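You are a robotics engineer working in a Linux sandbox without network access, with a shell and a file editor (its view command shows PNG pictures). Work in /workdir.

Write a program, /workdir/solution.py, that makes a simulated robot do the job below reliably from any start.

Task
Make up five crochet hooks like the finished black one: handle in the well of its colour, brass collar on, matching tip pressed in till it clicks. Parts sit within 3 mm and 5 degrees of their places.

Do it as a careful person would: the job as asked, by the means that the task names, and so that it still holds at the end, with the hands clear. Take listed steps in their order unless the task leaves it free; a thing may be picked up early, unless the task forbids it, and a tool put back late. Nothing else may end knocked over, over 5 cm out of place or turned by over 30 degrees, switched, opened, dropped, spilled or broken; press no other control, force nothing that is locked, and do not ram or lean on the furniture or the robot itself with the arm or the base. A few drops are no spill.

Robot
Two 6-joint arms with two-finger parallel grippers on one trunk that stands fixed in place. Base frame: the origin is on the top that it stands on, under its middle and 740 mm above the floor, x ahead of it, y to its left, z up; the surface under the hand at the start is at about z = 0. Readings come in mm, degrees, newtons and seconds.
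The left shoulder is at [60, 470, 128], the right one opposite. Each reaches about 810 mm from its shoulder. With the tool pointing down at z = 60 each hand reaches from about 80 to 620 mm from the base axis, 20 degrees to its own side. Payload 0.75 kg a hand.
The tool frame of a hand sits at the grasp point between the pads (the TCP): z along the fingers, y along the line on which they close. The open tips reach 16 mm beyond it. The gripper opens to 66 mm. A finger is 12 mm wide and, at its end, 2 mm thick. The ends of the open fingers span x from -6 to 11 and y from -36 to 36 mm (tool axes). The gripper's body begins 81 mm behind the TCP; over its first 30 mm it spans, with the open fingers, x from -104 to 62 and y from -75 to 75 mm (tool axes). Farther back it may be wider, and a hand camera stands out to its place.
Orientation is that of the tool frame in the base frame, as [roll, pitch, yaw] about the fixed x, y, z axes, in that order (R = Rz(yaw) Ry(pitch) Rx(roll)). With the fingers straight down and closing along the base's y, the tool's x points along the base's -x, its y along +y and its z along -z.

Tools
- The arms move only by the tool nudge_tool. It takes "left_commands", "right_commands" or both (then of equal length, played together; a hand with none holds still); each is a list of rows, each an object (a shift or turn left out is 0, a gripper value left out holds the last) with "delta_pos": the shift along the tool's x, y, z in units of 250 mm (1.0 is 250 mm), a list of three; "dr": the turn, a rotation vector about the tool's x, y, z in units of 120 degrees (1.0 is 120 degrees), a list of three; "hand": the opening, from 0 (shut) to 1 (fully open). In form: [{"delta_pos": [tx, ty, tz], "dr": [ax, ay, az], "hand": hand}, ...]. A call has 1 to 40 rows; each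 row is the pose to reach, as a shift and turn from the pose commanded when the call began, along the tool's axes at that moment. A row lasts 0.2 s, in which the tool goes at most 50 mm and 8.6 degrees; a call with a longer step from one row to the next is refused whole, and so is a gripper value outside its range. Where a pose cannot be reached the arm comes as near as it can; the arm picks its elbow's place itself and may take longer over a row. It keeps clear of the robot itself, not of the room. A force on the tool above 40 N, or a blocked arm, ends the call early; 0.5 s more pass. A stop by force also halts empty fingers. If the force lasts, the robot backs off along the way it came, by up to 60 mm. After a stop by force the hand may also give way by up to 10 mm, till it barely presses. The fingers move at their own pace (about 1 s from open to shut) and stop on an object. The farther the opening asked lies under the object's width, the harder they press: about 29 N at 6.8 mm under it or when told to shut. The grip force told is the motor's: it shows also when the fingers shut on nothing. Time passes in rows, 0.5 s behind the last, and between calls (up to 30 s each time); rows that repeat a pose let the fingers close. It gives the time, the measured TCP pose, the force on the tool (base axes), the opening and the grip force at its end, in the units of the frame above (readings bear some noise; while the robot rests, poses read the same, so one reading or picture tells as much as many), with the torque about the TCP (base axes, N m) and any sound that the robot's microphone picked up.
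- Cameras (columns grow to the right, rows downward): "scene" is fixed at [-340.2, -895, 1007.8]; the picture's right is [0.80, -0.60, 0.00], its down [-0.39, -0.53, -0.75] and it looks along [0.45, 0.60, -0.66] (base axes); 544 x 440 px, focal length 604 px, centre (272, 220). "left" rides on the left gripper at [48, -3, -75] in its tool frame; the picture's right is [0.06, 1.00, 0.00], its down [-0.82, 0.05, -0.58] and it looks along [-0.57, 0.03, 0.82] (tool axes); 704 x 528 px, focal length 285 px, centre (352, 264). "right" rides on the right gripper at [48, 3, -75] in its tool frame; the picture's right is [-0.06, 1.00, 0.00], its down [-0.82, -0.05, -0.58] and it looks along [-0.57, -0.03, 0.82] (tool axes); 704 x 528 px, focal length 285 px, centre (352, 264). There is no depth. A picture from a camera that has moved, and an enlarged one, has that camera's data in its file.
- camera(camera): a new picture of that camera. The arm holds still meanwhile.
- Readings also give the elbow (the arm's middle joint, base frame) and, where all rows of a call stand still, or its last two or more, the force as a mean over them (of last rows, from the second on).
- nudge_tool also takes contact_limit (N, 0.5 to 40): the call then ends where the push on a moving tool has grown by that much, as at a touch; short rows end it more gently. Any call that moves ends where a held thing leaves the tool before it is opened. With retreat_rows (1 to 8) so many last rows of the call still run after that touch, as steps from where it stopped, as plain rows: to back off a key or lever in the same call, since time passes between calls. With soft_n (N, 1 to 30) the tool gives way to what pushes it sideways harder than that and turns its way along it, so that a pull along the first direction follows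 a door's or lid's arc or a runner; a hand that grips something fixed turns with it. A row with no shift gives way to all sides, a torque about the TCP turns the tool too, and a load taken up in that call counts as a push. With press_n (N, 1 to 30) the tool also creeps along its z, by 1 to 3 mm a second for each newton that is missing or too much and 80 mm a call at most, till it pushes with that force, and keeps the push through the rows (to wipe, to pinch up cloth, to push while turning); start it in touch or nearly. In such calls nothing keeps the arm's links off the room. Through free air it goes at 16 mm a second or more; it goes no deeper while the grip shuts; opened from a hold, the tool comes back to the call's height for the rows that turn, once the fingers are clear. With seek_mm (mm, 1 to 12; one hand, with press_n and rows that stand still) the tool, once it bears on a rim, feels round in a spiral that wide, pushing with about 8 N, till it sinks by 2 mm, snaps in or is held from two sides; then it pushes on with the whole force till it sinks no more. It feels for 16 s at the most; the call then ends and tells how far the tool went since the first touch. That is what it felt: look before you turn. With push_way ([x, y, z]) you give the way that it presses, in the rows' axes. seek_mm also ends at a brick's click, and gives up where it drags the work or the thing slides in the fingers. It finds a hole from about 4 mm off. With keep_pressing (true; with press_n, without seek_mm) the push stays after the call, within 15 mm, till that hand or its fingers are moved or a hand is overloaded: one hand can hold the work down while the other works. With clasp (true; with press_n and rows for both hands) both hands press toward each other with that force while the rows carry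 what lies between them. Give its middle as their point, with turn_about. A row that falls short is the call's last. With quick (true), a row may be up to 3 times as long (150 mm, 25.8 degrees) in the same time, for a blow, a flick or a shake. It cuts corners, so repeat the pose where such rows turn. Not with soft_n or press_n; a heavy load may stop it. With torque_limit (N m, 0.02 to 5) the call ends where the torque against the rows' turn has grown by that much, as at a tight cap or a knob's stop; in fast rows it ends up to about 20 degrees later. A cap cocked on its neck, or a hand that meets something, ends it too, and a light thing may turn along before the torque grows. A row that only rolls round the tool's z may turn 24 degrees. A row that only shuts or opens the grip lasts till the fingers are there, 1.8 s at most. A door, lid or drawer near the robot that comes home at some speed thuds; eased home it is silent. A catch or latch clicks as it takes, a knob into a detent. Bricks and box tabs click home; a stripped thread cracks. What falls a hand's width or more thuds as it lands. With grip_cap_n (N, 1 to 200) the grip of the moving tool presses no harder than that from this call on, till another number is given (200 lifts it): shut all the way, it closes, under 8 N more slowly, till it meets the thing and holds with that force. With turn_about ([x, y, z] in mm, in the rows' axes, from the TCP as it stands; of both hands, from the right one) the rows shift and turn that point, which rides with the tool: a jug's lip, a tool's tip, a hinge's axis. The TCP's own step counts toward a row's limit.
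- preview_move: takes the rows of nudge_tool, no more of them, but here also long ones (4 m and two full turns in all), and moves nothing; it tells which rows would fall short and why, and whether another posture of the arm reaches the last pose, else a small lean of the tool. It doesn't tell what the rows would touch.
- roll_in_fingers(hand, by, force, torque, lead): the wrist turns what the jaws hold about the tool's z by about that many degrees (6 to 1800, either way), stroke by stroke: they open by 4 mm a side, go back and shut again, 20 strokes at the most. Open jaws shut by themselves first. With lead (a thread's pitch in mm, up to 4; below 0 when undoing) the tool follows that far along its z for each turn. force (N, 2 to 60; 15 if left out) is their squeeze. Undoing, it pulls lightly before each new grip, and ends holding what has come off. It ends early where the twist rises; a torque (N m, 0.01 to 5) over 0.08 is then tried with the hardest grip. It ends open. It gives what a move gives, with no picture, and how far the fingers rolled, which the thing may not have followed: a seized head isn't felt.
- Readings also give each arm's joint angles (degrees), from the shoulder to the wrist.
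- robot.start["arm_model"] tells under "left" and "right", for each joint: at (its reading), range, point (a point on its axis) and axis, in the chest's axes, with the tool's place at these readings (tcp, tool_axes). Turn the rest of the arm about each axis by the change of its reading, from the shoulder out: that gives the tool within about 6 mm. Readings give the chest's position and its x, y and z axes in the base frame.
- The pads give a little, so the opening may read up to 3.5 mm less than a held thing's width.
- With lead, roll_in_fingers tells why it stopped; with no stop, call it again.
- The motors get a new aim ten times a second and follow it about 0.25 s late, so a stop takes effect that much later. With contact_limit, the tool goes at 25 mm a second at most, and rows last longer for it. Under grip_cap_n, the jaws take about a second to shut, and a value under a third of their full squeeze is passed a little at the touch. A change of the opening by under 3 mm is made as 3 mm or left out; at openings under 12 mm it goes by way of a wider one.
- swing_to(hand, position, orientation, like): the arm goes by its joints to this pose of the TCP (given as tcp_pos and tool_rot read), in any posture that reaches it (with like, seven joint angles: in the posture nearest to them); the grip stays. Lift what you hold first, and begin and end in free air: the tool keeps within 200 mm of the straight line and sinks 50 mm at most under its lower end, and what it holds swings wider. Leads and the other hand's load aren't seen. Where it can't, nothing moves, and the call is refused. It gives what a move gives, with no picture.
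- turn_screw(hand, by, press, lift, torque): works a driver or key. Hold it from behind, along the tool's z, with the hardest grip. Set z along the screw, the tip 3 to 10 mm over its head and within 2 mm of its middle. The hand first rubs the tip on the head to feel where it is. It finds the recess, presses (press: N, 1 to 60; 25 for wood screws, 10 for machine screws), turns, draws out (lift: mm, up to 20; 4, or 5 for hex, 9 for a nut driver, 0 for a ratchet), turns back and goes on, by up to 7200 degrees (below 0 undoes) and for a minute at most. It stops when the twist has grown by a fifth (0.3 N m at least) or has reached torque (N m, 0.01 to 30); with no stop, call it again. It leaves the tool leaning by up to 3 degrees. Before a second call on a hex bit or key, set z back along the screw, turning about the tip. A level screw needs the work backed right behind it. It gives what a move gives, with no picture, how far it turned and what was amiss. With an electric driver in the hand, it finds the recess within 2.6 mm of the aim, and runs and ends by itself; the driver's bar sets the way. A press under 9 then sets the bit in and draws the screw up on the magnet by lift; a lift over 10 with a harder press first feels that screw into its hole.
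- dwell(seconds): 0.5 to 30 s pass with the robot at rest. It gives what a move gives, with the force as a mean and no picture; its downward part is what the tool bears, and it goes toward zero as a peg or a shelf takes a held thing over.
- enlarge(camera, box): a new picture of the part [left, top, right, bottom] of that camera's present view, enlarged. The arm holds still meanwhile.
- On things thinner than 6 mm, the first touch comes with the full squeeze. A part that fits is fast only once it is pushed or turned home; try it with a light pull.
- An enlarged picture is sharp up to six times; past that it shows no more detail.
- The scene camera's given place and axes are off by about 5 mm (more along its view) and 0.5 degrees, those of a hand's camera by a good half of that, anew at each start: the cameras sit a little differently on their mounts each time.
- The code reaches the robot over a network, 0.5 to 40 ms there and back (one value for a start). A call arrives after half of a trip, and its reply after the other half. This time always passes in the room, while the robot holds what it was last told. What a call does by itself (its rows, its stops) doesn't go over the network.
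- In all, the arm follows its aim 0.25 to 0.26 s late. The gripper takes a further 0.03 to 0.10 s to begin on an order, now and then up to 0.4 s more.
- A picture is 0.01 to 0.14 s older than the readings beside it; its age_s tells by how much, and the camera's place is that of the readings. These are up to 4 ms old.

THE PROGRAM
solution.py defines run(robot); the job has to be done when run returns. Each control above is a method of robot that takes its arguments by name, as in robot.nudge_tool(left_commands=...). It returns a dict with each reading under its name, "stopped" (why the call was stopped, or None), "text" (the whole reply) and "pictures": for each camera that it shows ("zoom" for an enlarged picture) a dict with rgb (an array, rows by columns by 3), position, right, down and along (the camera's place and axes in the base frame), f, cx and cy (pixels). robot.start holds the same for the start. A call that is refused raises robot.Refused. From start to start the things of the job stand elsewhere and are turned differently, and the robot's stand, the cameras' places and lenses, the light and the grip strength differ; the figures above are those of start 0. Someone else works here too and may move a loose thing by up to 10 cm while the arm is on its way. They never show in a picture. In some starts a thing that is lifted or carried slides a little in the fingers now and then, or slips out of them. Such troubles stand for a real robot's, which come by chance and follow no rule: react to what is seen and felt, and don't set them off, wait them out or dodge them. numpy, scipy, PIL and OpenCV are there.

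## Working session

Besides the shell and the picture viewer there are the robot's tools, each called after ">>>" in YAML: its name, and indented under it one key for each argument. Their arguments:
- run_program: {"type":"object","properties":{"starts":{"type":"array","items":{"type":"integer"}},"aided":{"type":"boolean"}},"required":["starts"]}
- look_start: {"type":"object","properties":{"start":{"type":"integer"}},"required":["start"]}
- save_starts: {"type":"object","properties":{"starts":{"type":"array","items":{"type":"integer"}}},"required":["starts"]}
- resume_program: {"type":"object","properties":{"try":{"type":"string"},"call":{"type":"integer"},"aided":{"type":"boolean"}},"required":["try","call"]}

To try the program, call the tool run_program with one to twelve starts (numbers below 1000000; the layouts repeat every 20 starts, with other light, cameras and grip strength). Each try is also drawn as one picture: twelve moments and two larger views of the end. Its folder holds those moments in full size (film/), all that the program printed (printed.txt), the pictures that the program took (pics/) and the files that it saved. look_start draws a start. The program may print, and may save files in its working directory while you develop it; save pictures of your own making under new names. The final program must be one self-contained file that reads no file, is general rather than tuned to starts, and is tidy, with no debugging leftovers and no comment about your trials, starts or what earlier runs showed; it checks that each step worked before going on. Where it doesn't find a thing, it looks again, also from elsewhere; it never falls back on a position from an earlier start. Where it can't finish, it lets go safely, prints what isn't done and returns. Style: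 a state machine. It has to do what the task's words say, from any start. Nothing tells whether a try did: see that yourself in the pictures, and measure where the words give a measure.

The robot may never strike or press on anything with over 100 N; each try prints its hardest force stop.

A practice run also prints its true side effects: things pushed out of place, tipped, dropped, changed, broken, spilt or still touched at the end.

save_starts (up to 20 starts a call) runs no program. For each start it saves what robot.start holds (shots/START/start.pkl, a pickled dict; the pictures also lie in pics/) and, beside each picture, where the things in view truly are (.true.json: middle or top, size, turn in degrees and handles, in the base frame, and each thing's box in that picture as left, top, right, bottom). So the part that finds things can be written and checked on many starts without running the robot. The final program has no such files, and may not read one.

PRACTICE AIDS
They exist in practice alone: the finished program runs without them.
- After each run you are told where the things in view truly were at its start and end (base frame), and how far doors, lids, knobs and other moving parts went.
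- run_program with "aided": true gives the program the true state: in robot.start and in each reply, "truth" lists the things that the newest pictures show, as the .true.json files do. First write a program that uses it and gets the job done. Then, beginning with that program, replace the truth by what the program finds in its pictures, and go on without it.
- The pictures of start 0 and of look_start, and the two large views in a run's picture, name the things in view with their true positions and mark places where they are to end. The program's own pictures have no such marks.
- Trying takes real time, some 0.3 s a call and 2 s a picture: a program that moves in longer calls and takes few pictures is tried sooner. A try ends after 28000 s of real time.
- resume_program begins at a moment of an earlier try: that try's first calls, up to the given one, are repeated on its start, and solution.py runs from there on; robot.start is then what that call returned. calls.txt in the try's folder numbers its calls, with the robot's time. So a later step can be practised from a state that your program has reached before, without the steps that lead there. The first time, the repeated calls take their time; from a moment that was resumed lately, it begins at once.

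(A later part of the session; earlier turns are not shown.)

View /tmp/a.png

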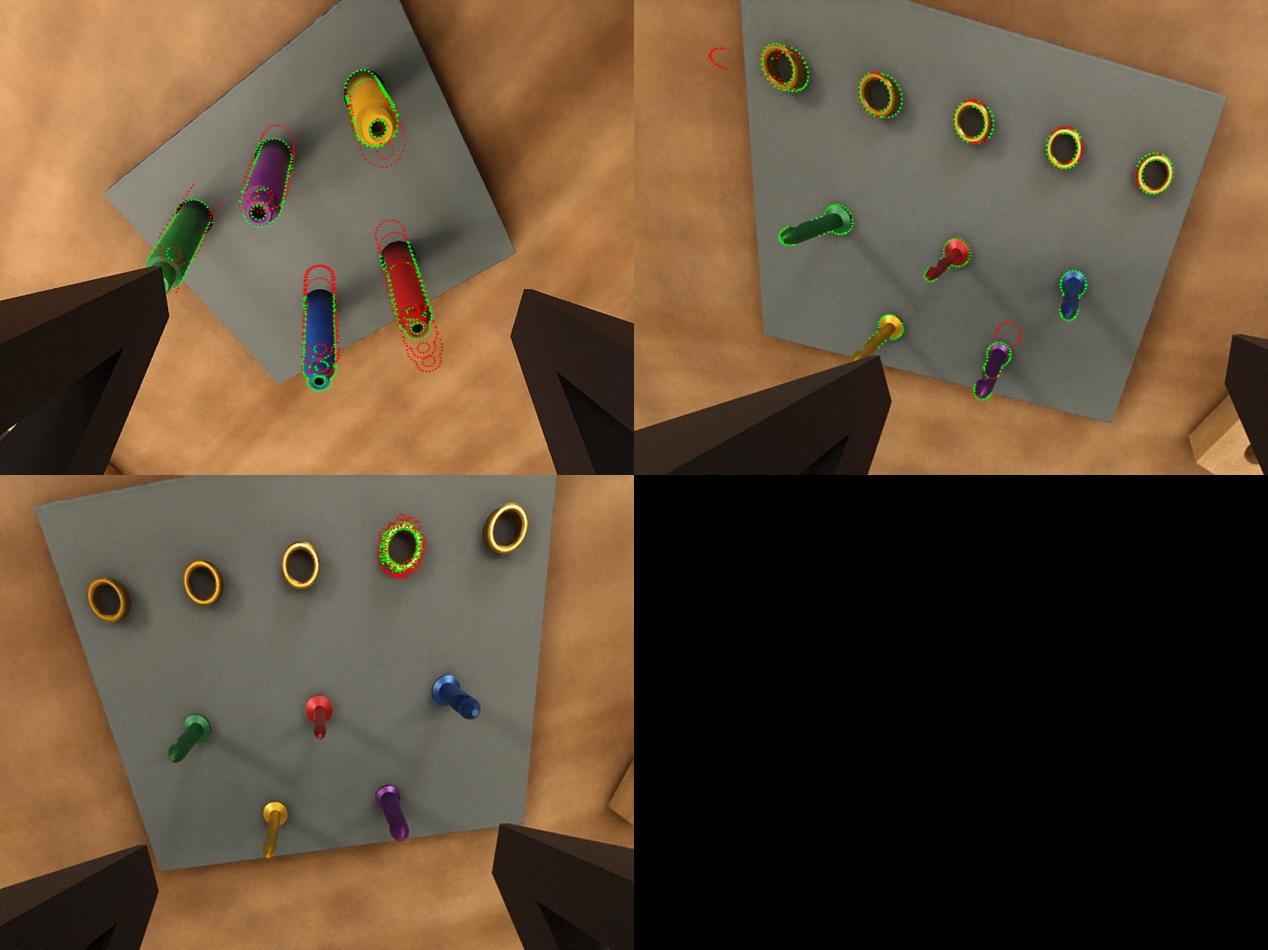

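```bash
cd /workdir; ls; wc -l src/*.py dev/*.py; cat src/10_geometry.py src/20_arm.py
```

```text
dev
pics
runs
shots
solution.py
src
start0
    95 src/10_geometry.py
   326 src/20_arm.py
   186 src/30_vision.py
   164 src/40_things.py
   346 src/50_world.py
   515 src/60_job.py
    10 dev/a1.py
    14 dev/a2.py
    31 dev/base.py
    63 dev/c1.py
    71 dev/c2.py
    35 dev/c3.py
     7 dev/c4.py
    34 dev/c5.py
  1632 dev/core.py
    95 dev/dbg.py
    28 dev/e1.py
    24 dev/e2.py
    24 dev/e3.py
    37 dev/e4.py
    19 dev/e5.py
    71 dev/e6.py
    69 dev/e7.py
    26 dev/e8.py
    16 dev/e9.py
    11 dev/ed.py
    13 dev/ent.py
    29 dev/f1.py
    21 dev/f2.py
    11 dev/f3.py
    26 dev/f4.py
    12 dev/f5.py
     8 dev/f6.py
    18 dev/g1.py
    21 dev/g2.py
    29 dev/h1.py
    35 dev/h10.py
    25 dev/h2.py
     9 dev/h3.py
    15 dev/h4.py
    10 dev/h5.py
    24 dev/h6.py
    21 dev/h7.py
    21 dev/h8.py
    36 dev/h9.py
    14 dev/ins.py
    37 dev/kin.py
    29 dev/lint.py
    16 dev/load.py
    11 dev/mont.py
    87 dev/old_sysid.py
     1 dev/only.py
    12 dev/plot.py
    14 dev/skip.py
    24 dev/sum.py
    26 dev/t1.py
    37 dev/t2.py
    49 dev/vis0.py
  4690 total
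"""Make up five crochet hooks: handle into its well, collar on, tip pressed home.

The hand cameras measure everything against edge models of the stand, the two boards and the
parts. The same pictures keep a calibration of each arm up to date. Lengths are in mm, angles in
radians unless a name or a comment says degrees.
"""
import itertools

import cv2
import numpy as np
from scipy.spatial import ConvexHull

UP = np.array([0.0, 0.0, 1.0])
DEG = np.pi / 180


class Trouble(Exception):
    """A step did not work out; the state machine decides how to go on."""


# ---------------------------------------------------------------- geometry

def norm(v):
    return np.linalg.norm(v, axis=-1)


def unit(v):
    v = np.asarray(v, float)
    return v / np.maximum(norm(v), 1e-9)[..., None]


def rotation(vector):
    return cv2.Rodrigues(np.array(vector, float))[0]


def rotation_vector(R):
    return cv2.Rodrigues(np.ascontiguousarray(R, float))[0].ravel()


def spin(axis, angle):
    """Rotation matrices about the x, y or z axis (0, 1, 2), for one angle or many."""
    R = np.zeros(np.shape(angle) + (3, 3))
    i, j = (axis + 1) % 3, (axis + 2) % 3
    R[..., axis, axis] = 1
    R[..., i, i] = R[..., j, j] = np.cos(angle)
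    R[..., j, i] = np.sin(angle)
    R[..., i, j] = -np.sin(angle)
    return R


def pose(R=np.eye(3), p=(0, 0, 0)):
    T = np.eye(4)
    T[:3, :3], T[:3, 3] = R, p
    return T


def inverse(T):
    return pose(T[:3, :3].T, -T[:3, :3].T @ T[:3, 3])


def twist(x):
    return pose(rotation(x[3:]), x[:3])


def shifted(T, by):
    return pose(T[:3, :3], T[:3, 3] + by)


def carry(T, points):
    return np.asarray(points, float) @ T[:3, :3].T + T[:3, 3]


def pointing(heading, lean=0.0):
    """The tool's axes with the fingers down, leaning forward along the heading."""
    return spin(2, heading) @ spin(1, np.pi - lean)


def bearing(v):
    return np.arctan2(v[1], v[0])


def angle_between(a, b):
    return np.arccos(np.clip(unit(a) @ unit(b), -1, 1))


def aligning(a, b):
    """The smallest rotation that takes direction a to direction b."""
    return rotation(unit(np.cross(a, b) + [1e-12, 0, 0]) * angle_between(a, b))


def grid(half_x, half_y, step):
    """Level shifts that cover a rectangle."""
    xs, ys = (np.arange(-int(h / step), int(h / step) + 1) * step for h in (half_x, half_y))
    return np.stack(np.meshgrid(xs, ys, [0.0]), -1).reshape(-1, 3)


# ---------------------------------------------------------------- the arms

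class Chain:
    """Kinematics of one arm: waist, shoulder, elbow, forearm roll, wrist pitch, tool roll."""

    LOW = np.array([-165, -70, 20, -150, 12, -168]) * DEG
    HIGH = np.array([165, 76, 155, 150, 120, 168]) * DEG
    STOPS = np.array([[-173, -88, 9, -170, 4, -173], [173, 80, 164, 170, 125, 173]]) * DEG

    def __init__(self, start, side):
        model = start["arm_model"][side]
        points = np.array([model["point"][i] for i in (1, 3, 5)] + [model["tcp"]])
        self.shoulder = points[0] + start["chest position"]
        self.upper, self.fore, self.hand = norm(np.diff(points, axis=0))

    def links(self, q):
        """Forearm axes, tool axes, elbow, wrist and TCP, for one posture or many."""
        waist = spin(2, q[..., 0])
        forearm = waist @ spin(1, q[..., 1] + q[..., 2]) @ spin(2, q[..., 3])
        tool = forearm @ spin(1, q[..., 4]) @ spin(2, q[..., 5])
        elbow = self.shoulder + self.upper * (waist @ spin(1, q[..., 1]))[..., 2]
        wrist = elbow + self.fore * forearm[..., 2]
        return forearm, tool, elbow, wrist, wrist + self.hand * tool[..., 2]

    def forward(self, q):
        _, tool, _, _, tcp = self.links(q)
        return pose(tool, tcp)

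    def solve(self, T):
        d = T[:3, 3] - self.hand * T[:3, 2] - self.shoulder
        cosine = (d @ d - self.upper ** 2 - self.fore ** 2) / (2 * self.upper * self.fore)
        elbow = np.arccos(np.clip(cosine, -1, 1))
        shoulder = np.arctan2(norm(d[:2]), d[2]) - np.arctan2(
            self.fore * np.sin(elbow), self.upper + self.fore * np.cos(elbow))
        R = (spin(2, bearing(d)) @ spin(1, shoulder + elbow)).T @ T[:3, :3]
        return np.array([bearing(d), shoulder, elbow, np.arctan2(R[1, 2], R[0, 2]),
                         np.arccos(np.clip(R[2, 2], -1, 1)), np.arctan2(R[2, 1], -R[2, 0])])

    def slack(self, q):
        """How far the posture is inside the joints' working range."""
        return min((q - self.LOW).min(), (self.HIGH - q).min())

    def jacobian(self, q):
        """The TCP's twist per joint, and each joint's share of the arm's weight."""
        forearm, tool, elbow, wrist, tcp = self.links(q)
        level = spin(2, q[0])[:, 1]
        axes = np.array([UP, level, level, forearm[:, 2], forearm[:, 1], tool[:, 2]])
        pivots = np.array([self.shoulder, self.shoulder, elbow, wrist, wrist, wrist])
        masses = ((0.8, (self.shoulder + elbow) / 2, 2), (0.7, (elbow + wrist) / 2, 3),
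                  (0.8, (wrist + tcp) / 2 - 10 * tool[:, 0], 5))
        load = sum(mass * (np.cross(UP, centre - pivots) * axes).sum(1) * (np.arange(6) < joints)
                   for mass, centre, joints in masses) / 100
        return np.vstack([np.cross(axes, tcp - pivots).T, axes.T]), load


class Friction:
    """Learns how far each joint comes to rest from its command, by the way it last moved."""

    def __init__(self):
        self.value = np.c_[np.array([0, -0.33, 0.26, 0, 0.13, 0]) * DEG, np.ones(6)]
        self.cover = np.tile(np.diag([(0.2 * DEG) ** 2, 0.15 ** 2]), (6, 1, 1))

    @staticmethod
    def terms(load, way):
        half = np.array([0.11, 0.14 * abs(load[1]), 0.31, 0.08, 0.16, 0.12]) * DEG
        return np.stack([np.ones(6), half * (np.array([0, 1.7, 0, 0, 0, 0]) - way)], 1)

    def lag(self, load, way):
        return (self.terms(load, way) * self.value).sum(1)

    def learn(self, load, way, lag, pushed):
        for j, h in enumerate(self.terms(load, way)):
            if pushed[j]:
                self.cover[j] += np.diag([(0.08 * DEG) ** 2, 0.02 ** 2])
                gain = self.cover[j] @ h / (h @ self.cover[j] @ h + (0.13 * DEG) ** 2)
                self.value[j] += gain * (lag[j] - h @ self.value[j])
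                self.value[j, 1] = np.clip(self.value[j, 1], 0.5, 1.8)
                self.cover[j] -= np.outer(gain, h @ self.cover[j])


class Belief:
    """Mean and covariance of the arms' calibration and of the fixtures' places."""

    def __init__(self):
        self.mean, self.cover = np.zeros(0), np.zeros((0, 0))

    def add(self, spread):
        slots = len(self.mean) + np.arange(len(spread))
        self.mean = np.r_[self.mean, np.zeros(len(spread))]
        self.cover = np.pad(self.cover, (0, len(spread)))
        self.loosen(slots, spread)
        return slots

    def loosen(self, slots, spread):
        self.cover[slots, slots] += np.square(spread)

    def fade(self, slots, keep, spread):
        self.mean[slots] *= keep
        self.cover[slots] *= keep
        self.cover[:, slots] *= keep
        self.loosen(slots, np.sqrt(1 - keep ** 2) * spread)


class Arm:
    """One arm: its readings, where its fingers truly are, and moves that allow for friction."""

    FULL_OPENING = 66.0
    LOCAL_ERROR = np.array([0.9, 0.9, 0.9, 0.005, 0.005, 0.005])
    STIFFNESS = np.array([100, 280, 227, 78, 40, 10]) * 1000.0  # of the joints, N mm per radian
    SCATTER = np.array([0.1, 0.1, 0.15, 0.14, 0.16, 0.2]) * DEG  # of a joint that sticks and slips
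    TOLERANCE = np.array([0.5, 0.5, 1.3, 0.8 * DEG, 0.8 * DEG, 2.5 * DEG])

    def __init__(self, robot, side, belief):
        self.robot, self.side, self.belief = robot, side, belief
        self.chain, self.friction = Chain(robot.start, side), Friction()
        self.offsets = belief.add([0.03] * 6)
        self.sags = belief.add([1e-5, 0.002, 0.004, 0.007, 0.004, 1e-5])
        self.tool = belief.add([1.0, 1.0, 1.0, 0.006, 0.006, 0.006])
        self.local = belief.add(self.LOCAL_ERROR)
        self.q = self.held = None
        self.heard = []
        self.take(robot.start)
        self.aim = self.chain.forward(self.q)
        self.way, self.tension, self.synced = np.zeros(6), np.zeros(6), False
        self.read_mount = inverse(self.aim) @ camera_pose(robot.start["pictures"][side])
        self.mount = self.read_mount

    def take(self, reply):
        roll, pitch, yaw = np.array(reply[self.side + "_tool_rot"]) * DEG
        self.reply = reply
        self.opening = float(reply[self.side + "_grip_width"])
        self.read(pose(spin(2, yaw) @ spin(1, pitch) @ spin(0, roll), reply[self.side + "_tcp_pos"]))

    def read(self, T):
        q = self.chain.solve(T)
        if self.q is not None:
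            way = norm(self.chain.forward(self.q)[:3, 3] - T[:3, 3]) + 150 * norm(q - self.q)
            self.belief.fade(self.local, np.exp(-way / 250), self.LOCAL_ERROR)
        self.q = q

    def bend(self, q, mean):
        return mean[self.offsets] + mean[self.sags] * self.chain.jacobian(q)[1]

    def place(self, mean=None):
        """Where the fingers truly are."""
        mean = self.belief.mean if mean is None else mean
        return (self.chain.forward(self.q + self.bend(self.q, mean))
                @ twist(mean[self.tool] + mean[self.local]))

    def sensitivity(self, mean):
        """The fingers' twist, in base axes, per value of the belief."""
        jacobian, load = self.chain.jacobian(self.q + self.bend(self.q, mean))
        H = np.zeros((6, len(mean)))
        H[:, self.offsets], H[:, self.sags] = jacobian, jacobian * load
        H[:, self.tool] = H[:, self.local] = np.kron(np.eye(2), self.place(mean)[:3, :3])
        return H

    def posture(self, T):
        """The joint readings at which the fingers truly are at T."""
        mean = self.belief.mean
        q = self.chain.solve(T @ inverse(twist(mean[self.tool] + mean[self.local])))
        return q - self.bend(q - mean[self.offsets], mean)

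    def reach(self, T):
        """The posture for T. Where the joints' stops forbid it, the hand leans outward."""
        across = unit(np.cross(T[:3, 3] - self.chain.shoulder, UP))
        for lean in np.arange(0, 45, 1.5) * DEG:
            q = self.posture(pose(rotation(across * lean) @ T[:3, :3], T[:3, 3]))
            allowed = np.clip(q, *self.chain.STOPS)
            if np.abs(allowed - q)[:5].max() < 0.2 * DEG:
                return allowed
        raise Trouble("out of reach")

    def send(self, aims, opening=None, **options):
        """Play tool poses as rows. Returns False if the call ended early."""
        for first in range(0, len(aims), 20):
            rows = []
            for T in aims[first:first + 20]:
                step = inverse(self.aim) @ T
                rows.append({"delta_pos": (step[:3, 3] / 250).tolist(),
                             "dr": (rotation_vector(step[:3, :3]) / (120 * DEG)).tolist()})
                if opening is not None:
                    rows[-1]["hand"] = opening / self.FULL_OPENING
            self.take(self.robot.nudge_tool(**{self.side + "_commands": rows}, **options))
            self.aim = T
            self.heard += [line for line in self.reply["text"].splitlines() if line.startswith("heard")]
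            if self.reply["stopped"] or "out of reach" in self.reply["text"]:
                self.lose_aim()
                return False
        return True

    def lose_aim(self):
        """After a stop the robot commands the measured pose; the next sync makes that exact."""
        self.aim, self.tension, self.synced = self.chain.forward(self.q), np.zeros(6), False

    def sync(self):
        """In free air, command the present aim in absolute terms, so that it is known exactly."""
        if not self.synced:
            R = self.aim[:3, :3]
            angles = np.array([np.arctan2(R[2, 1], R[2, 2]), -np.arcsin(R[2, 0]), np.arctan2(R[1, 0], R[0, 0])])
            try:
                self.take(self.robot.swing_to(hand=self.side, position=self.aim[:3, 3].tolist(),
                                              orientation=(angles / DEG).tolist(),
                                              like=list(self.reply[self.side + "_joint angles"])))
                self.synced = not self.reply["stopped"]
            except self.robot.Refused:
                pass

    def follow(self, postures, pace=32.0, opening=None, learn=True, tension=0.0):
        """Go through postures (as read), at most `pace` mm a row, taking up the joints' play.

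        `tension` is how far the last command lies beyond the last posture, to press on something.
        """
        aims, q, command = [], self.q, self.chain.solve(self.aim)
        for goal in postures:
            pushed = np.abs(goal - q) > 0.03 * DEG
            self.way = np.where(pushed, np.sign(goal - q), self.way)
            for point, speed, extra in ((q, 40.0, self.tension), (goal, pace, tension)):
                load = self.chain.jacobian(point)[1]
                wanted = np.where(pushed, point - self.friction.lag(load, self.way), command - self.tension) + extra
                aims += self.between(command, wanted, speed, point is goal)
                command, self.tension = wanted, extra + np.zeros(6)
            q = goal
        aims += [self.chain.forward(command)] * (2 + (not aims))
        done = self.send(aims, opening)
        if done and learn:
            self.friction.learn(load, self.way, self.q - command, pushed)
        return done

    def between(self, a, b, pace, eased):
        """Rows from one commanded posture to the next; long stretches start and end gently."""
        _, tool, _, _, tcp = self.chain.links(np.linspace(a, b, 9))
        turns = [norm(rotation_vector(R.T @ S)) for R, S in zip(tool, tool[1:])]
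        rows = 8 * max(norm(np.diff(tcp, axis=0)).max() / pace, max(turns) / (7 * DEG))
        if rows < 0.005:
            return []
        speeds = np.ones(int(np.ceil(rows)))
        if eased and rows > 1.5:
            speeds = np.r_[0.3, 0.6, speeds[1:], 0.6, 0.3]
        return [self.chain.forward(a + (b - a) * s) for s in np.cumsum(speeds) / speeds.sum()]

    def slide(self, T, pace=10.0, **options):
        """Move the fingers to T along a straight line."""
        here = self.place()
        turn = rotation_vector(T[:3, :3] @ here[:3, :3].T)
        shift = T[:3, 3] - here[:3, 3]
        count = int(norm(shift) / 15) + 1
        return self.follow([self.reach(pose(rotation(turn * s) @ here[:3, :3], here[:3, 3] + shift * s))
                            for s in np.arange(1, count + 1) / count], pace, **options)

    def rise(self, by):
        return self.slide(shifted(self.place(), by * UP), learn=False)

    def levers(self, point):
        """The twist per joint of a point that is given in the tool frame."""
        jacobian = self.chain.jacobian(self.q + self.bend(self.q, self.belief.mean))[0]
        jacobian[:3] += np.cross(jacobian[3:].T, self.place()[:3, :3] @ point).T
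        return jacobian

    def firmness(self):
        """Newtons per mm with which the hand presses down on what stops it."""
        return self.STIFFNESS[1] / self.levers(np.zeros(3))[2, 1] ** 2

    def inch(self, T, point, push=None, joints=(1, 1, 1, 1, 1, 1)):
        """One fine move that brings a point of the tool toward its place in T.

        Every joint that moves adds its scatter, the more if it turns back, so few are used.
        With `push` it is a step down onto something, pressing by so many N more than the step does.
        """
        here, levers, sinking = self.place(), self.levers(point), push is not None
        error = np.r_[carry(T, point) - carry(here, point), rotation_vector(T[:3, :3] @ here[:3, :3].T)]
        sizes = norm((levers / self.TOLERANCE[:, None]).T)
        tolerance = self.TOLERANCE * [1, 1, 0.3 if sinking else 1, 1, 1, 1]
        A, b = levers / tolerance[:, None], error / tolerance

        def option(used):
            B = A * used
            change = np.linalg.solve(B.T @ B + np.diag((0.05 * sizes) ** 2), B.T @ b)
            scatter = self.SCATTER * np.where(change * self.way > 0, 1, [1.2, 3, 1.5, 1.2, 1.2, 1])
            risk = sizes * np.hypot(scatter * used, 0.05 * change)
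            return norm(A @ change - b) ** 2 + risk @ risk, change

        options = [option(np.array(used)) for used in itertools.product(*(range(1 + j) for j in joints))][1:]
        tension = 0.0
        if sinking:
            options = [(cost, change) for cost, change in options if change[1] > 0.04 * DEG] or options
            tension = -np.maximum(push - np.array([4, 0, 4, 4, 4, 4]), 0) * levers[2] / self.STIFFNESS
        change = min(options, key=lambda o: o[0])[1]
        return self.follow([np.clip(self.q + change, *self.chain.STOPS)], 6.0, learn=not sinking, tension=tension)

    def settle(self, T, point, within, rounds=4):
        """Come down to T, and correct until a point of the tool is within so many mm sideways."""
        for _ in range(rounds):
            error = carry(self.place(), point) - carry(T, point)
            if norm(error[:2]) < within and -4 < error[2] < within + 0.8:
                return
            far = norm(error) > 14 or norm(rotation_vector(T[:3, :3].T @ self.place()[:3, :3])) > 8 * DEG
            if not (self.slide(shifted(T, UP)) if far else self.inch(T, point)):
                raise Trouble("the arm was stopped")

    def relax(self):
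        """Take all force out of the joints, so that the hand stays put when it lets go."""
        self.way, self.tension = np.zeros(6), np.zeros(6)
        command = self.q - self.friction.lag(self.chain.jacobian(self.q)[1], self.way)
        self.send(self.between(self.chain.solve(self.aim), command, 20.0, False) + [self.chain.forward(command)])

    def grip(self, opening):
        self.send([self.aim] * 4, opening)

    def balls(self, q, opening, held=None):
        """Spheres (centres per posture, radii) around the hand, what it holds, and the arm."""
        hand = [(0, y, -95, 22) for y in (-58, -35, -12, 12, 35, 58)]
        hand += [(44, 0, -90, 21), (-48, 0, -115, 25), (-90, 0, -118, 29), (0, 0, -135, 40),
                 (0, 0, -180, 40)]
        for x, out, z, radius in ((3, 1.5, 11, 5), (2, 3.5, 1, 8), (1, 7, -14, 12), (-9, 13, -36, 13),
                                  (6, 13, -36, 13), (-14, 15, -57, 15), (14, 15, -57, 15)):
            hand += [(x, side * (opening / 2 + out), z, radius) for side in (-1, 1)]
        hand = np.array(hand + ([] if held is None else list(held)), float)
        _, tool, elbow, wrist, tcp = self.chain.links(q + self.bend(q[0], self.belief.mean))
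        along = np.linspace(0, 1, 6)[:, None]
        centres = [tcp[:, None] + hand[:, :3] @ tool.transpose(0, 2, 1),
                   elbow[:, None] + along * (wrist - elbow)[:, None],
                   self.chain.shoulder + along * (elbow - self.chain.shoulder)[:, None]]
        return np.concatenate(centres, 1), np.r_[hand[:, 3], [42] * 6, [55] * 6]
```

```bash
cd /workdir; cat src/30_vision.py src/40_things.py
```

```text
# ---------------------------------------------------------------- edges and pictures
# An edge model is an array with one row per edge point: its place, the edge's direction, the
# way out of the shape, and weights of the log colour that is higher inside than outside.

COLOURS = ("red", "yellow", "green", "blue", "purple")
CONTRAST = {"red": (1, -0.6, -0.4), "yellow": (0.4, 0.5, -0.9), "green": (-0.8, 0.8, 0),
            "blue": (-0.8, 0, 0.8), "purple": (0.1, -0.8, 0.7), "brass": (0.8, 0.4, -1.0),
            "black": (-0.4, -0.3, -0.3), "grey": (-0.8, 0.1, 0.7), "light": (0.2, 0.4, 0.5)}
PAINTS = {"red": (170, 32, 35), "yellow": (200, 155, 20), "green": (35, 120, 55), "blue": (40, 80, 165),
          "purple": (115, 45, 140)}


def chroma(rgb):
    tone = np.log(np.asarray(rgb, float) + 10)
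    return tone - tone.mean(-1, keepdims=True)


def edge_points(points, along, out, colour):
    return np.hstack(np.broadcast_arrays(points, along, out, np.array(CONTRAST[colour], float)))


def line_edge(a, b, out, count, colour):
    a, b = np.array(a, float), np.array(b, float)
    return edge_points(a + (b - a) * (np.arange(count)[:, None] + 0.5) / count, unit(b - a), out, colour)


def ring_edge(centre, radius, count, colour, out=(1, 0)):
    R = spin(2, (np.arange(count) + 0.5) * 2 * np.pi / count)
    return edge_points(centre + radius * R[..., 0], R[..., 1], out[0] * R[..., 0] + out[1] * UP, colour)


def carry_edges(T, edges):
    R = T[:3, :3].T
    return np.hstack([carry(T, edges[:, :3]), edges[:, 3:6] @ R, edges[:, 6:9] @ R, edges[:, 9:]])


def camera_pose(picture):
    axes = np.array([picture["right"], picture["down"], picture["along"]], float).T
    return pose(rotation(rotation_vector(axes)), picture["position"])


def finger_edges(opening):
    edges = []
    for side in (-1, 1):
        near, far = (np.array([x, side * opening / 2, 15.5]) for x in (7.7, -1.9))
        back, inner = np.array([0.211, side * 0.4, -1]), np.array([-0.321, side * 0.08, -1])
        corner = near + [0, side * 3.0, 0]
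        edges += [line_edge(near - [1.4, 0, 0], far + [1.4, 0, 0], [0, -side, 0], 8, "black"),
                  line_edge(corner + 2 * back, corner + 26 * back, [1, 0, 1], 12, "black"),
                  line_edge(far + 2 * inner, far + 22 * inner, [0, -side, 0], 12, "black")]
    return np.vstack(edges)


def finger_hulls(opening):
    """Each finger as a convex body: rows of a face's normal and offset, in the tool frame."""
    slices = ((15.5, -1.9, 7.7, 0, 3), (-40, -22, 20, 4, 26), (-55, -29, 29, 5, 30), (-77, -29, 29, 5, 30))
    return [ConvexHull([(x, side * (opening / 2 + y), z) for z, x0, x1, y0, y1 in slices
                        for x in (x0, x1) for y in (y0, y1)]).equations for side in (-1, 1)]


def sample(image, pixels, blend=cv2.INTER_LINEAR):
    flat = pixels.astype(np.float32).reshape(len(pixels), -1, 2)
    values = cv2.remap(image, flat, None, blend, borderMode=cv2.BORDER_CONSTANT, borderValue=[np.nan] * 3)
    return values.reshape(pixels.shape[:-1] + (3,))


class Shot:
    """A picture with the best guess of its camera's pose."""

    def __init__(self, picture, T, mount=None, opening=0.0):
        self.rgb = np.asarray(picture["rgb"], np.float32)
        self.size = np.array(self.rgb.shape[1::-1])
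        self.focal, self.centre = picture["f"], np.array([picture["cx"], picture["cy"]]) - 0.5
        self.T = T
        self.fingers = [] if mount is None else [faces @ mount for faces in finger_hulls(opening)]
        self.tones = None

    @property
    def eye(self):
        return self.T[:3, 3]

    def local(self, points):
        return (points - self.eye) @ self.T[:3, :3]

    def project(self, local):
        return self.centre + self.focal * local[..., :2] / np.maximum(local[..., 2:], 1)

    def pixel(self, points):
        return self.project(self.local(points))

    def behind_fingers(self, local):
        hidden = np.zeros(len(local), bool)
        for faces in self.fingers:
            slope = local @ faces[:, :3].T
            cut = (1.2 - faces[:, 3]) / np.where(np.abs(slope) < 1e-9, 1e-9, slope)
            hidden |= np.where(slope < 0, cut, 0).max(1) < np.minimum(np.where(slope < 0, 1, cut).min(1), 1)
        return hidden

    def sees(self, points):
        local = self.local(points)
        pixels = self.project(local)
        return ((local[:, 2] > 20) & (pixels > 5).all(1) & (pixels < self.size - 6).all(1)
                & ~self.behind_fingers(local))

    def shows(self, points, colour, strength):
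        """For each of the points, whether it has this one of the five colours."""
        tint = chroma(sample(self.rgb, self.pixel(points)))
        nearest = (tint @ unit(chroma(list(PAINTS.values()))).T).argmax(1)
        wanted = COLOURS.index("yellow" if colour == "brass" else colour)
        return (nearest == wanted) & (norm(tint) > strength)

    def match(self, edges, reach):
        """Look for each edge along its normal, within `reach` pixels.

        Returns how far out it lies, whether it was seen, and the pixels it moves per mm.
        """
        points, local = edges[:, :3], self.local(edges[:, :3])
        pixels = self.project(local)
        along = unit(self.pixel(points + 0.05 * edges[:, 3:6]) - pixels)
        normal = along[:, ::-1] * [1, -1]
        normal *= np.where((normal * (self.pixel(points + 0.05 * edges[:, 6:9]) - pixels)).sum(1) < 0, -1, 1)[:, None]
        gain = np.c_[normal * self.focal, -(normal * (pixels - self.centre)).sum(1)] / local[:, 2:]

        steps = np.arange(-reach - 2, reach + 2.01, 0.5)
        rgb = sample(self.rgb, pixels[:, None, None] + normal[:, None, None] * steps[:, None, None]
                     + along[:, None, None] * np.array([[-1], [0], [1]])).mean(2)
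        tone = np.einsum("nkc,nc->nk", np.log(rgb + 12), edges[:, 9:])
        contrast = np.nan_to_num(tone[:, :-8] + tone[:, 1:-7] + tone[:, 2:-6]
                                 - tone[:, 8:] - tone[:, 7:-1] - tone[:, 6:-2]) / 3
        sharpness = np.nan_to_num(norm(rgb[:, 3:-5] - rgb[:, 5:-3]))
        best = (np.clip(contrast, 0, 0.5) * np.sqrt(sharpness) * np.exp(-0.5 * (steps[4:-4] / reach) ** 2)).argmax(1)
        rows = np.arange(len(edges))
        across = np.nan_to_num(rgb[rows[:, None], best[:, None] + np.arange(9)])
        drop = -np.diff(np.einsum("nkc,nc->nk", across, unit(across[:, :2].sum(1) - across[:, -2:].sum(1))))
        drop = np.clip(drop - 0.3 * drop.max(1, keepdims=True), 0, None)
        offset = steps[best + 4] + drop @ np.arange(-1.75, 1.76, 0.5) / np.maximum(drop.sum(1), 1e-6)
        return offset, contrast[rows, best] > 0.06, gain @ self.T[:3, :3].T

    def sweep(self, edges, shifts, gap):
        """How well the edges fit the picture at each of the shifts."""
        if self.tones is None:
            self.tones = np.log(cv2.GaussianBlur(self.rgb, (0, 0), 0.8) + 12)
            cells = np.stack(np.meshgrid(*(np.arange(2, n, 4) for n in self.size)), -1)
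            rays = np.concatenate([(cells - self.centre) / self.focal, np.ones_like(cells[..., :1])], -1)
            hidden = self.behind_fingers(500 * rays.reshape(-1, 3)).reshape(cells.shape[:2])
            self.tones[cv2.resize(hidden.astype(np.uint8), tuple(self.size.tolist())) > 0] = np.nan
        moves = (shifts @ self.T[:3, :3]).astype(np.float32)
        tones = []
        for side in (-gap, gap):
            local = self.local(edges[:, :3] + side * edges[:, 6:9]).astype(np.float32)
            scale = np.float32(self.focal) / np.maximum(local[:, 2:] + moves[:, 2], 1)
            pixels = np.stack([(local[:, i:i + 1] + moves[:, i]) * scale + np.float32(self.centre[i])
                               for i in (0, 1)], -1)
            tones.append(sample(self.tones, pixels, cv2.INTER_NEAREST))
        contrast = ((tones[0] - tones[1]) @ edges[:, 9:, None].astype(np.float32))[..., 0]
        return np.clip(np.nan_to_num(contrast), -0.15, 0.3).sum(0)


def robust_step(H, offset, information, pull, reach):
    """The change that best explains the edges' offsets and a prior, and what is known after it."""
    step = np.zeros(H.shape[1])
    noise = max(0.35, reach / 5) ** 2 * max(1.0, len(H) / 30)
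    for width in (reach / 2, reach / 4, reach / 4):
        weight = 1 / (1 + ((offset - H @ step) / width) ** 2) / noise
        total = information + H.T @ (H * weight[:, None])
        step = np.linalg.solve(total, H.T @ (weight * offset) + information @ pull)
    return step, total


def rigid_gain(points, gain, pivot):
    """Pixels that edges move per twist of their body about the pivot."""
    return np.hstack([gain, np.cross(points - pivot, gain)])


def calibrate_mount(picture, mount, opening):
    """Find the camera's place on the hand from the fingertips in its picture."""
    shot, edges, change = Shot(picture, mount), finger_edges(opening), np.zeros(6)
    information = np.diag(1 / np.array([8, 8, 8, 0.002, 0.002, 0.002]) ** 2)
    for reach in (16, 12, 8, 4, 2, 2):
        moved = carry_edges(twist(change), edges)
        offset, seen, gain = shot.match(moved, reach)
        H = rigid_gain(moved[:, :3], gain, np.zeros(3))
        change = change + robust_step(H[seen], offset[seen], information, -change, reach)[0]
    return inverse(twist(change)) @ mount, np.mean(seen & (np.abs(offset) < 0.7))


# ---------------------------------------------------------------- the things of the job

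WELL_DEPTH, BOARD_TOP, STEM = 28.0, 19.0, 11.5
SEATS = {"handle": 0.0, "collar": 90.0, "tip": 90.5}  # a part's foot above the handle's foot
SHANKS = dict(zip(COLOURS, (6, 7, 8, 9, 10)), black=12)
AROUND = np.linspace(0.3, 99.5 * DEG, 14)
NOTCH = np.r_[np.c_[AROUND, 60.2 - 15 * np.cos(AROUND)], [(AROUND[-1], 64.1), (AROUND[-1], 65.4)],
              np.c_[AROUND, 66.25 - 3.3 * np.cos(AROUND)][::-2]]  # half the outline on a tip: angle and height


class Fixture:
    """A block that stands on the table and carries parts."""

    def __init__(self, name, size, belief):
        self.name, self.size, self.belief = name, np.array(size, float), belief
        self.slots = belief.add([1.0, 1.0, 0.01])
        self.top, self.found = size[2], False

    def place(self, mean=None):
        x, y, yaw = (self.belief.mean if mean is None else mean)[self.slots]
        return pose(spin(2, yaw), (x, y, 0))

    def covers(self, points):
        return (np.abs(carry(inverse(self.place()), points))[..., :2] < self.size[:2] / 2).all(-1)

    def sides(self):
        for axis, sign in itertools.product((0, 1), (-1, 1)):
            out, along = sign * np.eye(3)[axis], np.eye(3)[1 - axis] * self.size / 2
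            yield out * self.size / 2 - along, out * self.size / 2 + along, out, int(norm(along) / 6)

    def edges(self, T, eye):
        eye, lift, edges = carry(inverse(T), eye), self.top * UP, []
        for a, b, out, count in self.sides():
            facing = (eye - a) @ out > 0
            edges.append(line_edge(a + lift * (not facing), b + lift * (not facing), out, count, "grey"))
        return carry_edges(T, np.vstack(edges))


class Stand(Fixture):
    """The wooden stand: six wells in a row, each with a dot of its colour beside it."""

    def __init__(self, belief):
        super().__init__("stand", (300, 80, 39), belief)
        self.wells = {c: np.array([48.0 * k - 120, 11.9, self.top]) for k, c in enumerate(SHANKS)}
        self.dots = {c: well - [0, 35.2, 0] for c, well in self.wells.items()}
        self.model = np.vstack(
            [ring_edge(dot, 9.8, 14, colour) for colour, dot in self.dots.items()]
            + [ring_edge(self.wells[colour], 9.4, 10, "black") for colour in COLOURS]
            + [line_edge(a + self.top * UP, b + self.top * UP, out, count // 2 + 2, "light")
               for a, b, out, count in self.sides()])

    def edges(self, T, eye):
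        return carry_edges(T, self.model)


class Part:
    """A turned part. Its frame has the origin at the foot, z along the axis and x out of a tip's notch."""

    def __init__(self, kind, colour):
        self.kind, self.colour = kind, colour
        self.holder = self.local = self.last = None
        self.fitted, self.facing_known = False, kind != "tip"
        self.setbacks = self.pressings = self.searches = 0
        if kind == "handle":
            self.hold, self.width = 78.0, 18.0
            knots = [(0, 7.5), (1.5, 9), (89.5, 9), (90, 8.5), (90, 6), (101.2, 6), (102, 5.2)]
        elif kind == "collar":
            self.hold, self.width = 8.0, 18.0
            knots = [(0, 8.2), (0.8, 9), (11.2, 9), (12, 8.2)]
        else:
            self.hold, self.width = 29.0, SHANKS[colour]
            r = self.width / 2
            knots = [(0, 2), (1.5, 3), (STEM, 3), (STEM, 7.5), (14.5, 7.5), (16.5, r), (68, r), (73, 0.8 * r),
                     (77, 0.28 * r)]
        self.length = knots[-1][0]
        self.profile = np.array([(0, 0), *knots, (self.length, 0)], float)  # rows of height and radius
        self.normals = unit(np.diff(self.profile, axis=0) * [1, -1])  # outward and upward, per face
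        self.cones = np.hstack([self.profile[:-1], self.profile[1:]])[self.normals[:, 0] > 0]
        corners = zip(self.profile[1:], self.normals, self.normals[1:])
        self.rings = np.vstack([ring_edge(z * UP, r, 2 * int(4 + 1.2 * r), colour, unit(below + above))
                                for (z, r), below, above in corners if above[1] > below[1]])

    def __str__(self):
        return f"{self.colour} {self.kind}"

    def place(self):
        return self.local if self.holder is None else self.holder.place() @ self.local

    def put(self, T, holder):
        self.holder = holder
        self.local = T if holder is None else inverse(holder.place()) @ T

    def lose(self):
        self.last, self.holder, self.local = self.middle(), None, None
        self.facing_known, self.pressings, self.searches = self.kind != "tip", 0, 0

    def ends(self):
        return carry(self.place(), [0 * UP, self.length * UP])

    def middle(self):
        return self.ends().mean(0)

    def upright(self):
        return self.place()[2, 2] > 0.8

    def on_side(self):
        """The pose in which the part lies along x, with its middle over the origin."""
        slope = (7.5 - self.width / 2) / 53.5 if self.kind == "tip" else 0.0
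        R = spin(1, np.pi / 2 + slope)
        return pose(R, (self.profile[:, 1].max() - 24 * slope) * UP - R[:, 2] * self.length / 2)

    def gap(self, T, eye, points, beyond=1.0):
        """How far the lines of sight to the points pass outside the part."""
        eye, rays = carry(inverse(T), eye), (points - eye) @ T[:3, :3]
        low, r_low, high, r_high = self.cones.T[:, :, None]
        slope = (r_high - r_low) / (high - low)
        level = np.maximum((rays[:, :2] ** 2).sum(1), 1e-9)
        nearest = -(rays[:, :2] @ eye[:2]) / level
        rise = slope * rays[:, 2]
        nearest = nearest + norm(eye[:2] + nearest[:, None] * rays[:, :2]) * rise / np.sqrt(
            level * np.maximum(level - rise ** 2, 1e-9))
        ends = (np.array([low, high]) - eye[2]) / (rays[:, 2] + 1e-9)
        first, last = np.maximum(ends.min(0), 0), np.minimum(ends.max(0), beyond)
        at = eye + np.clip(nearest, first, last)[..., None] * rays
        gap = np.where(first <= last, norm(at[..., :2]) - r_low - slope * (at[..., 2] - low), np.inf).min(0)
        in_bore = (norm((eye + rays)[:, :2]) < 4.5) & (np.abs(eye[2] + rays[:, 2] - 11) < 2)
        return np.where(in_bore & (self.kind == "collar"), np.inf, gap)

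    def edges(self, T, eye):
        """The outline as seen from the eye, and the mouth of the bore."""
        view, edges = carry(inverse(T), eye), [self.rings]
        for low, r_low, high, r_high in self.cones:
            slope = (r_high - r_low) / (high - low)
            cosine = (r_low + slope * (view[2] - low)) / max(norm(view[:2]), 1e-6)
            for side in (-1, 1) if abs(cosine) < 0.9 and high - low > 2.5 else ():
                out = spin(2, bearing(view) + side * np.arccos(cosine))[:, 0]
                edges.append(line_edge(r_low * out + low * UP, r_high * out + high * UP, out - slope * UP,
                                       int((high - low) / 7) + 2, self.colour))
        edges = np.vstack(edges)
        edges = edges[self.gap(np.eye(4), view, edges[:, :3] + 0.03 * edges[:, 6:9], np.inf) > 0]
        from_above = view[2] > self.length + 0.6 * norm(view[:2])
        if self.kind == "tip":
            edges = edges[(edges[:, 2] < 46) | (edges[:, 2] > 67)]  # the hook's notch lies between
        elif self.kind == "handle" and from_above:
            edges = np.vstack([edges, ring_edge(101 * UP, 3.1, 12, "black")])
        elif from_above:
            mouth = ring_edge(11.2 * UP, 6.45, 20, self.colour, (-1, 0))
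            edges = np.vstack([edges, mouth[mouth[:, :2] @ unit(view[:2]) > 0]])
        return carry_edges(T, edges)

    def skin(self, T, eye):
        """Points that show the part's colour."""
        if self.kind == "collar" and T[2, 2] > 0.8:
            return carry(T, ring_edge(10 * UP, 8.0, 12, "brass")[:, :3])
        axis = carry(T, np.linspace(0.2, 0.85, 12)[:, None] * self.length * UP)
        return axis + unit(eye - axis) * self.width

    def balls(self, T):
        """Spheres (centre and radius) that stand in for the part."""
        rows = [(z, max(r_low, r_high)) for low, r_low, high, r_high in self.cones if high - low > 2
                for z in np.linspace(low, high, 2 * int((high - low) / 11 + 1) + 1)[1::2]]
        heights, radii = np.array(rows).T
        return np.c_[carry(T, heights[:, None] * UP), radii]
```

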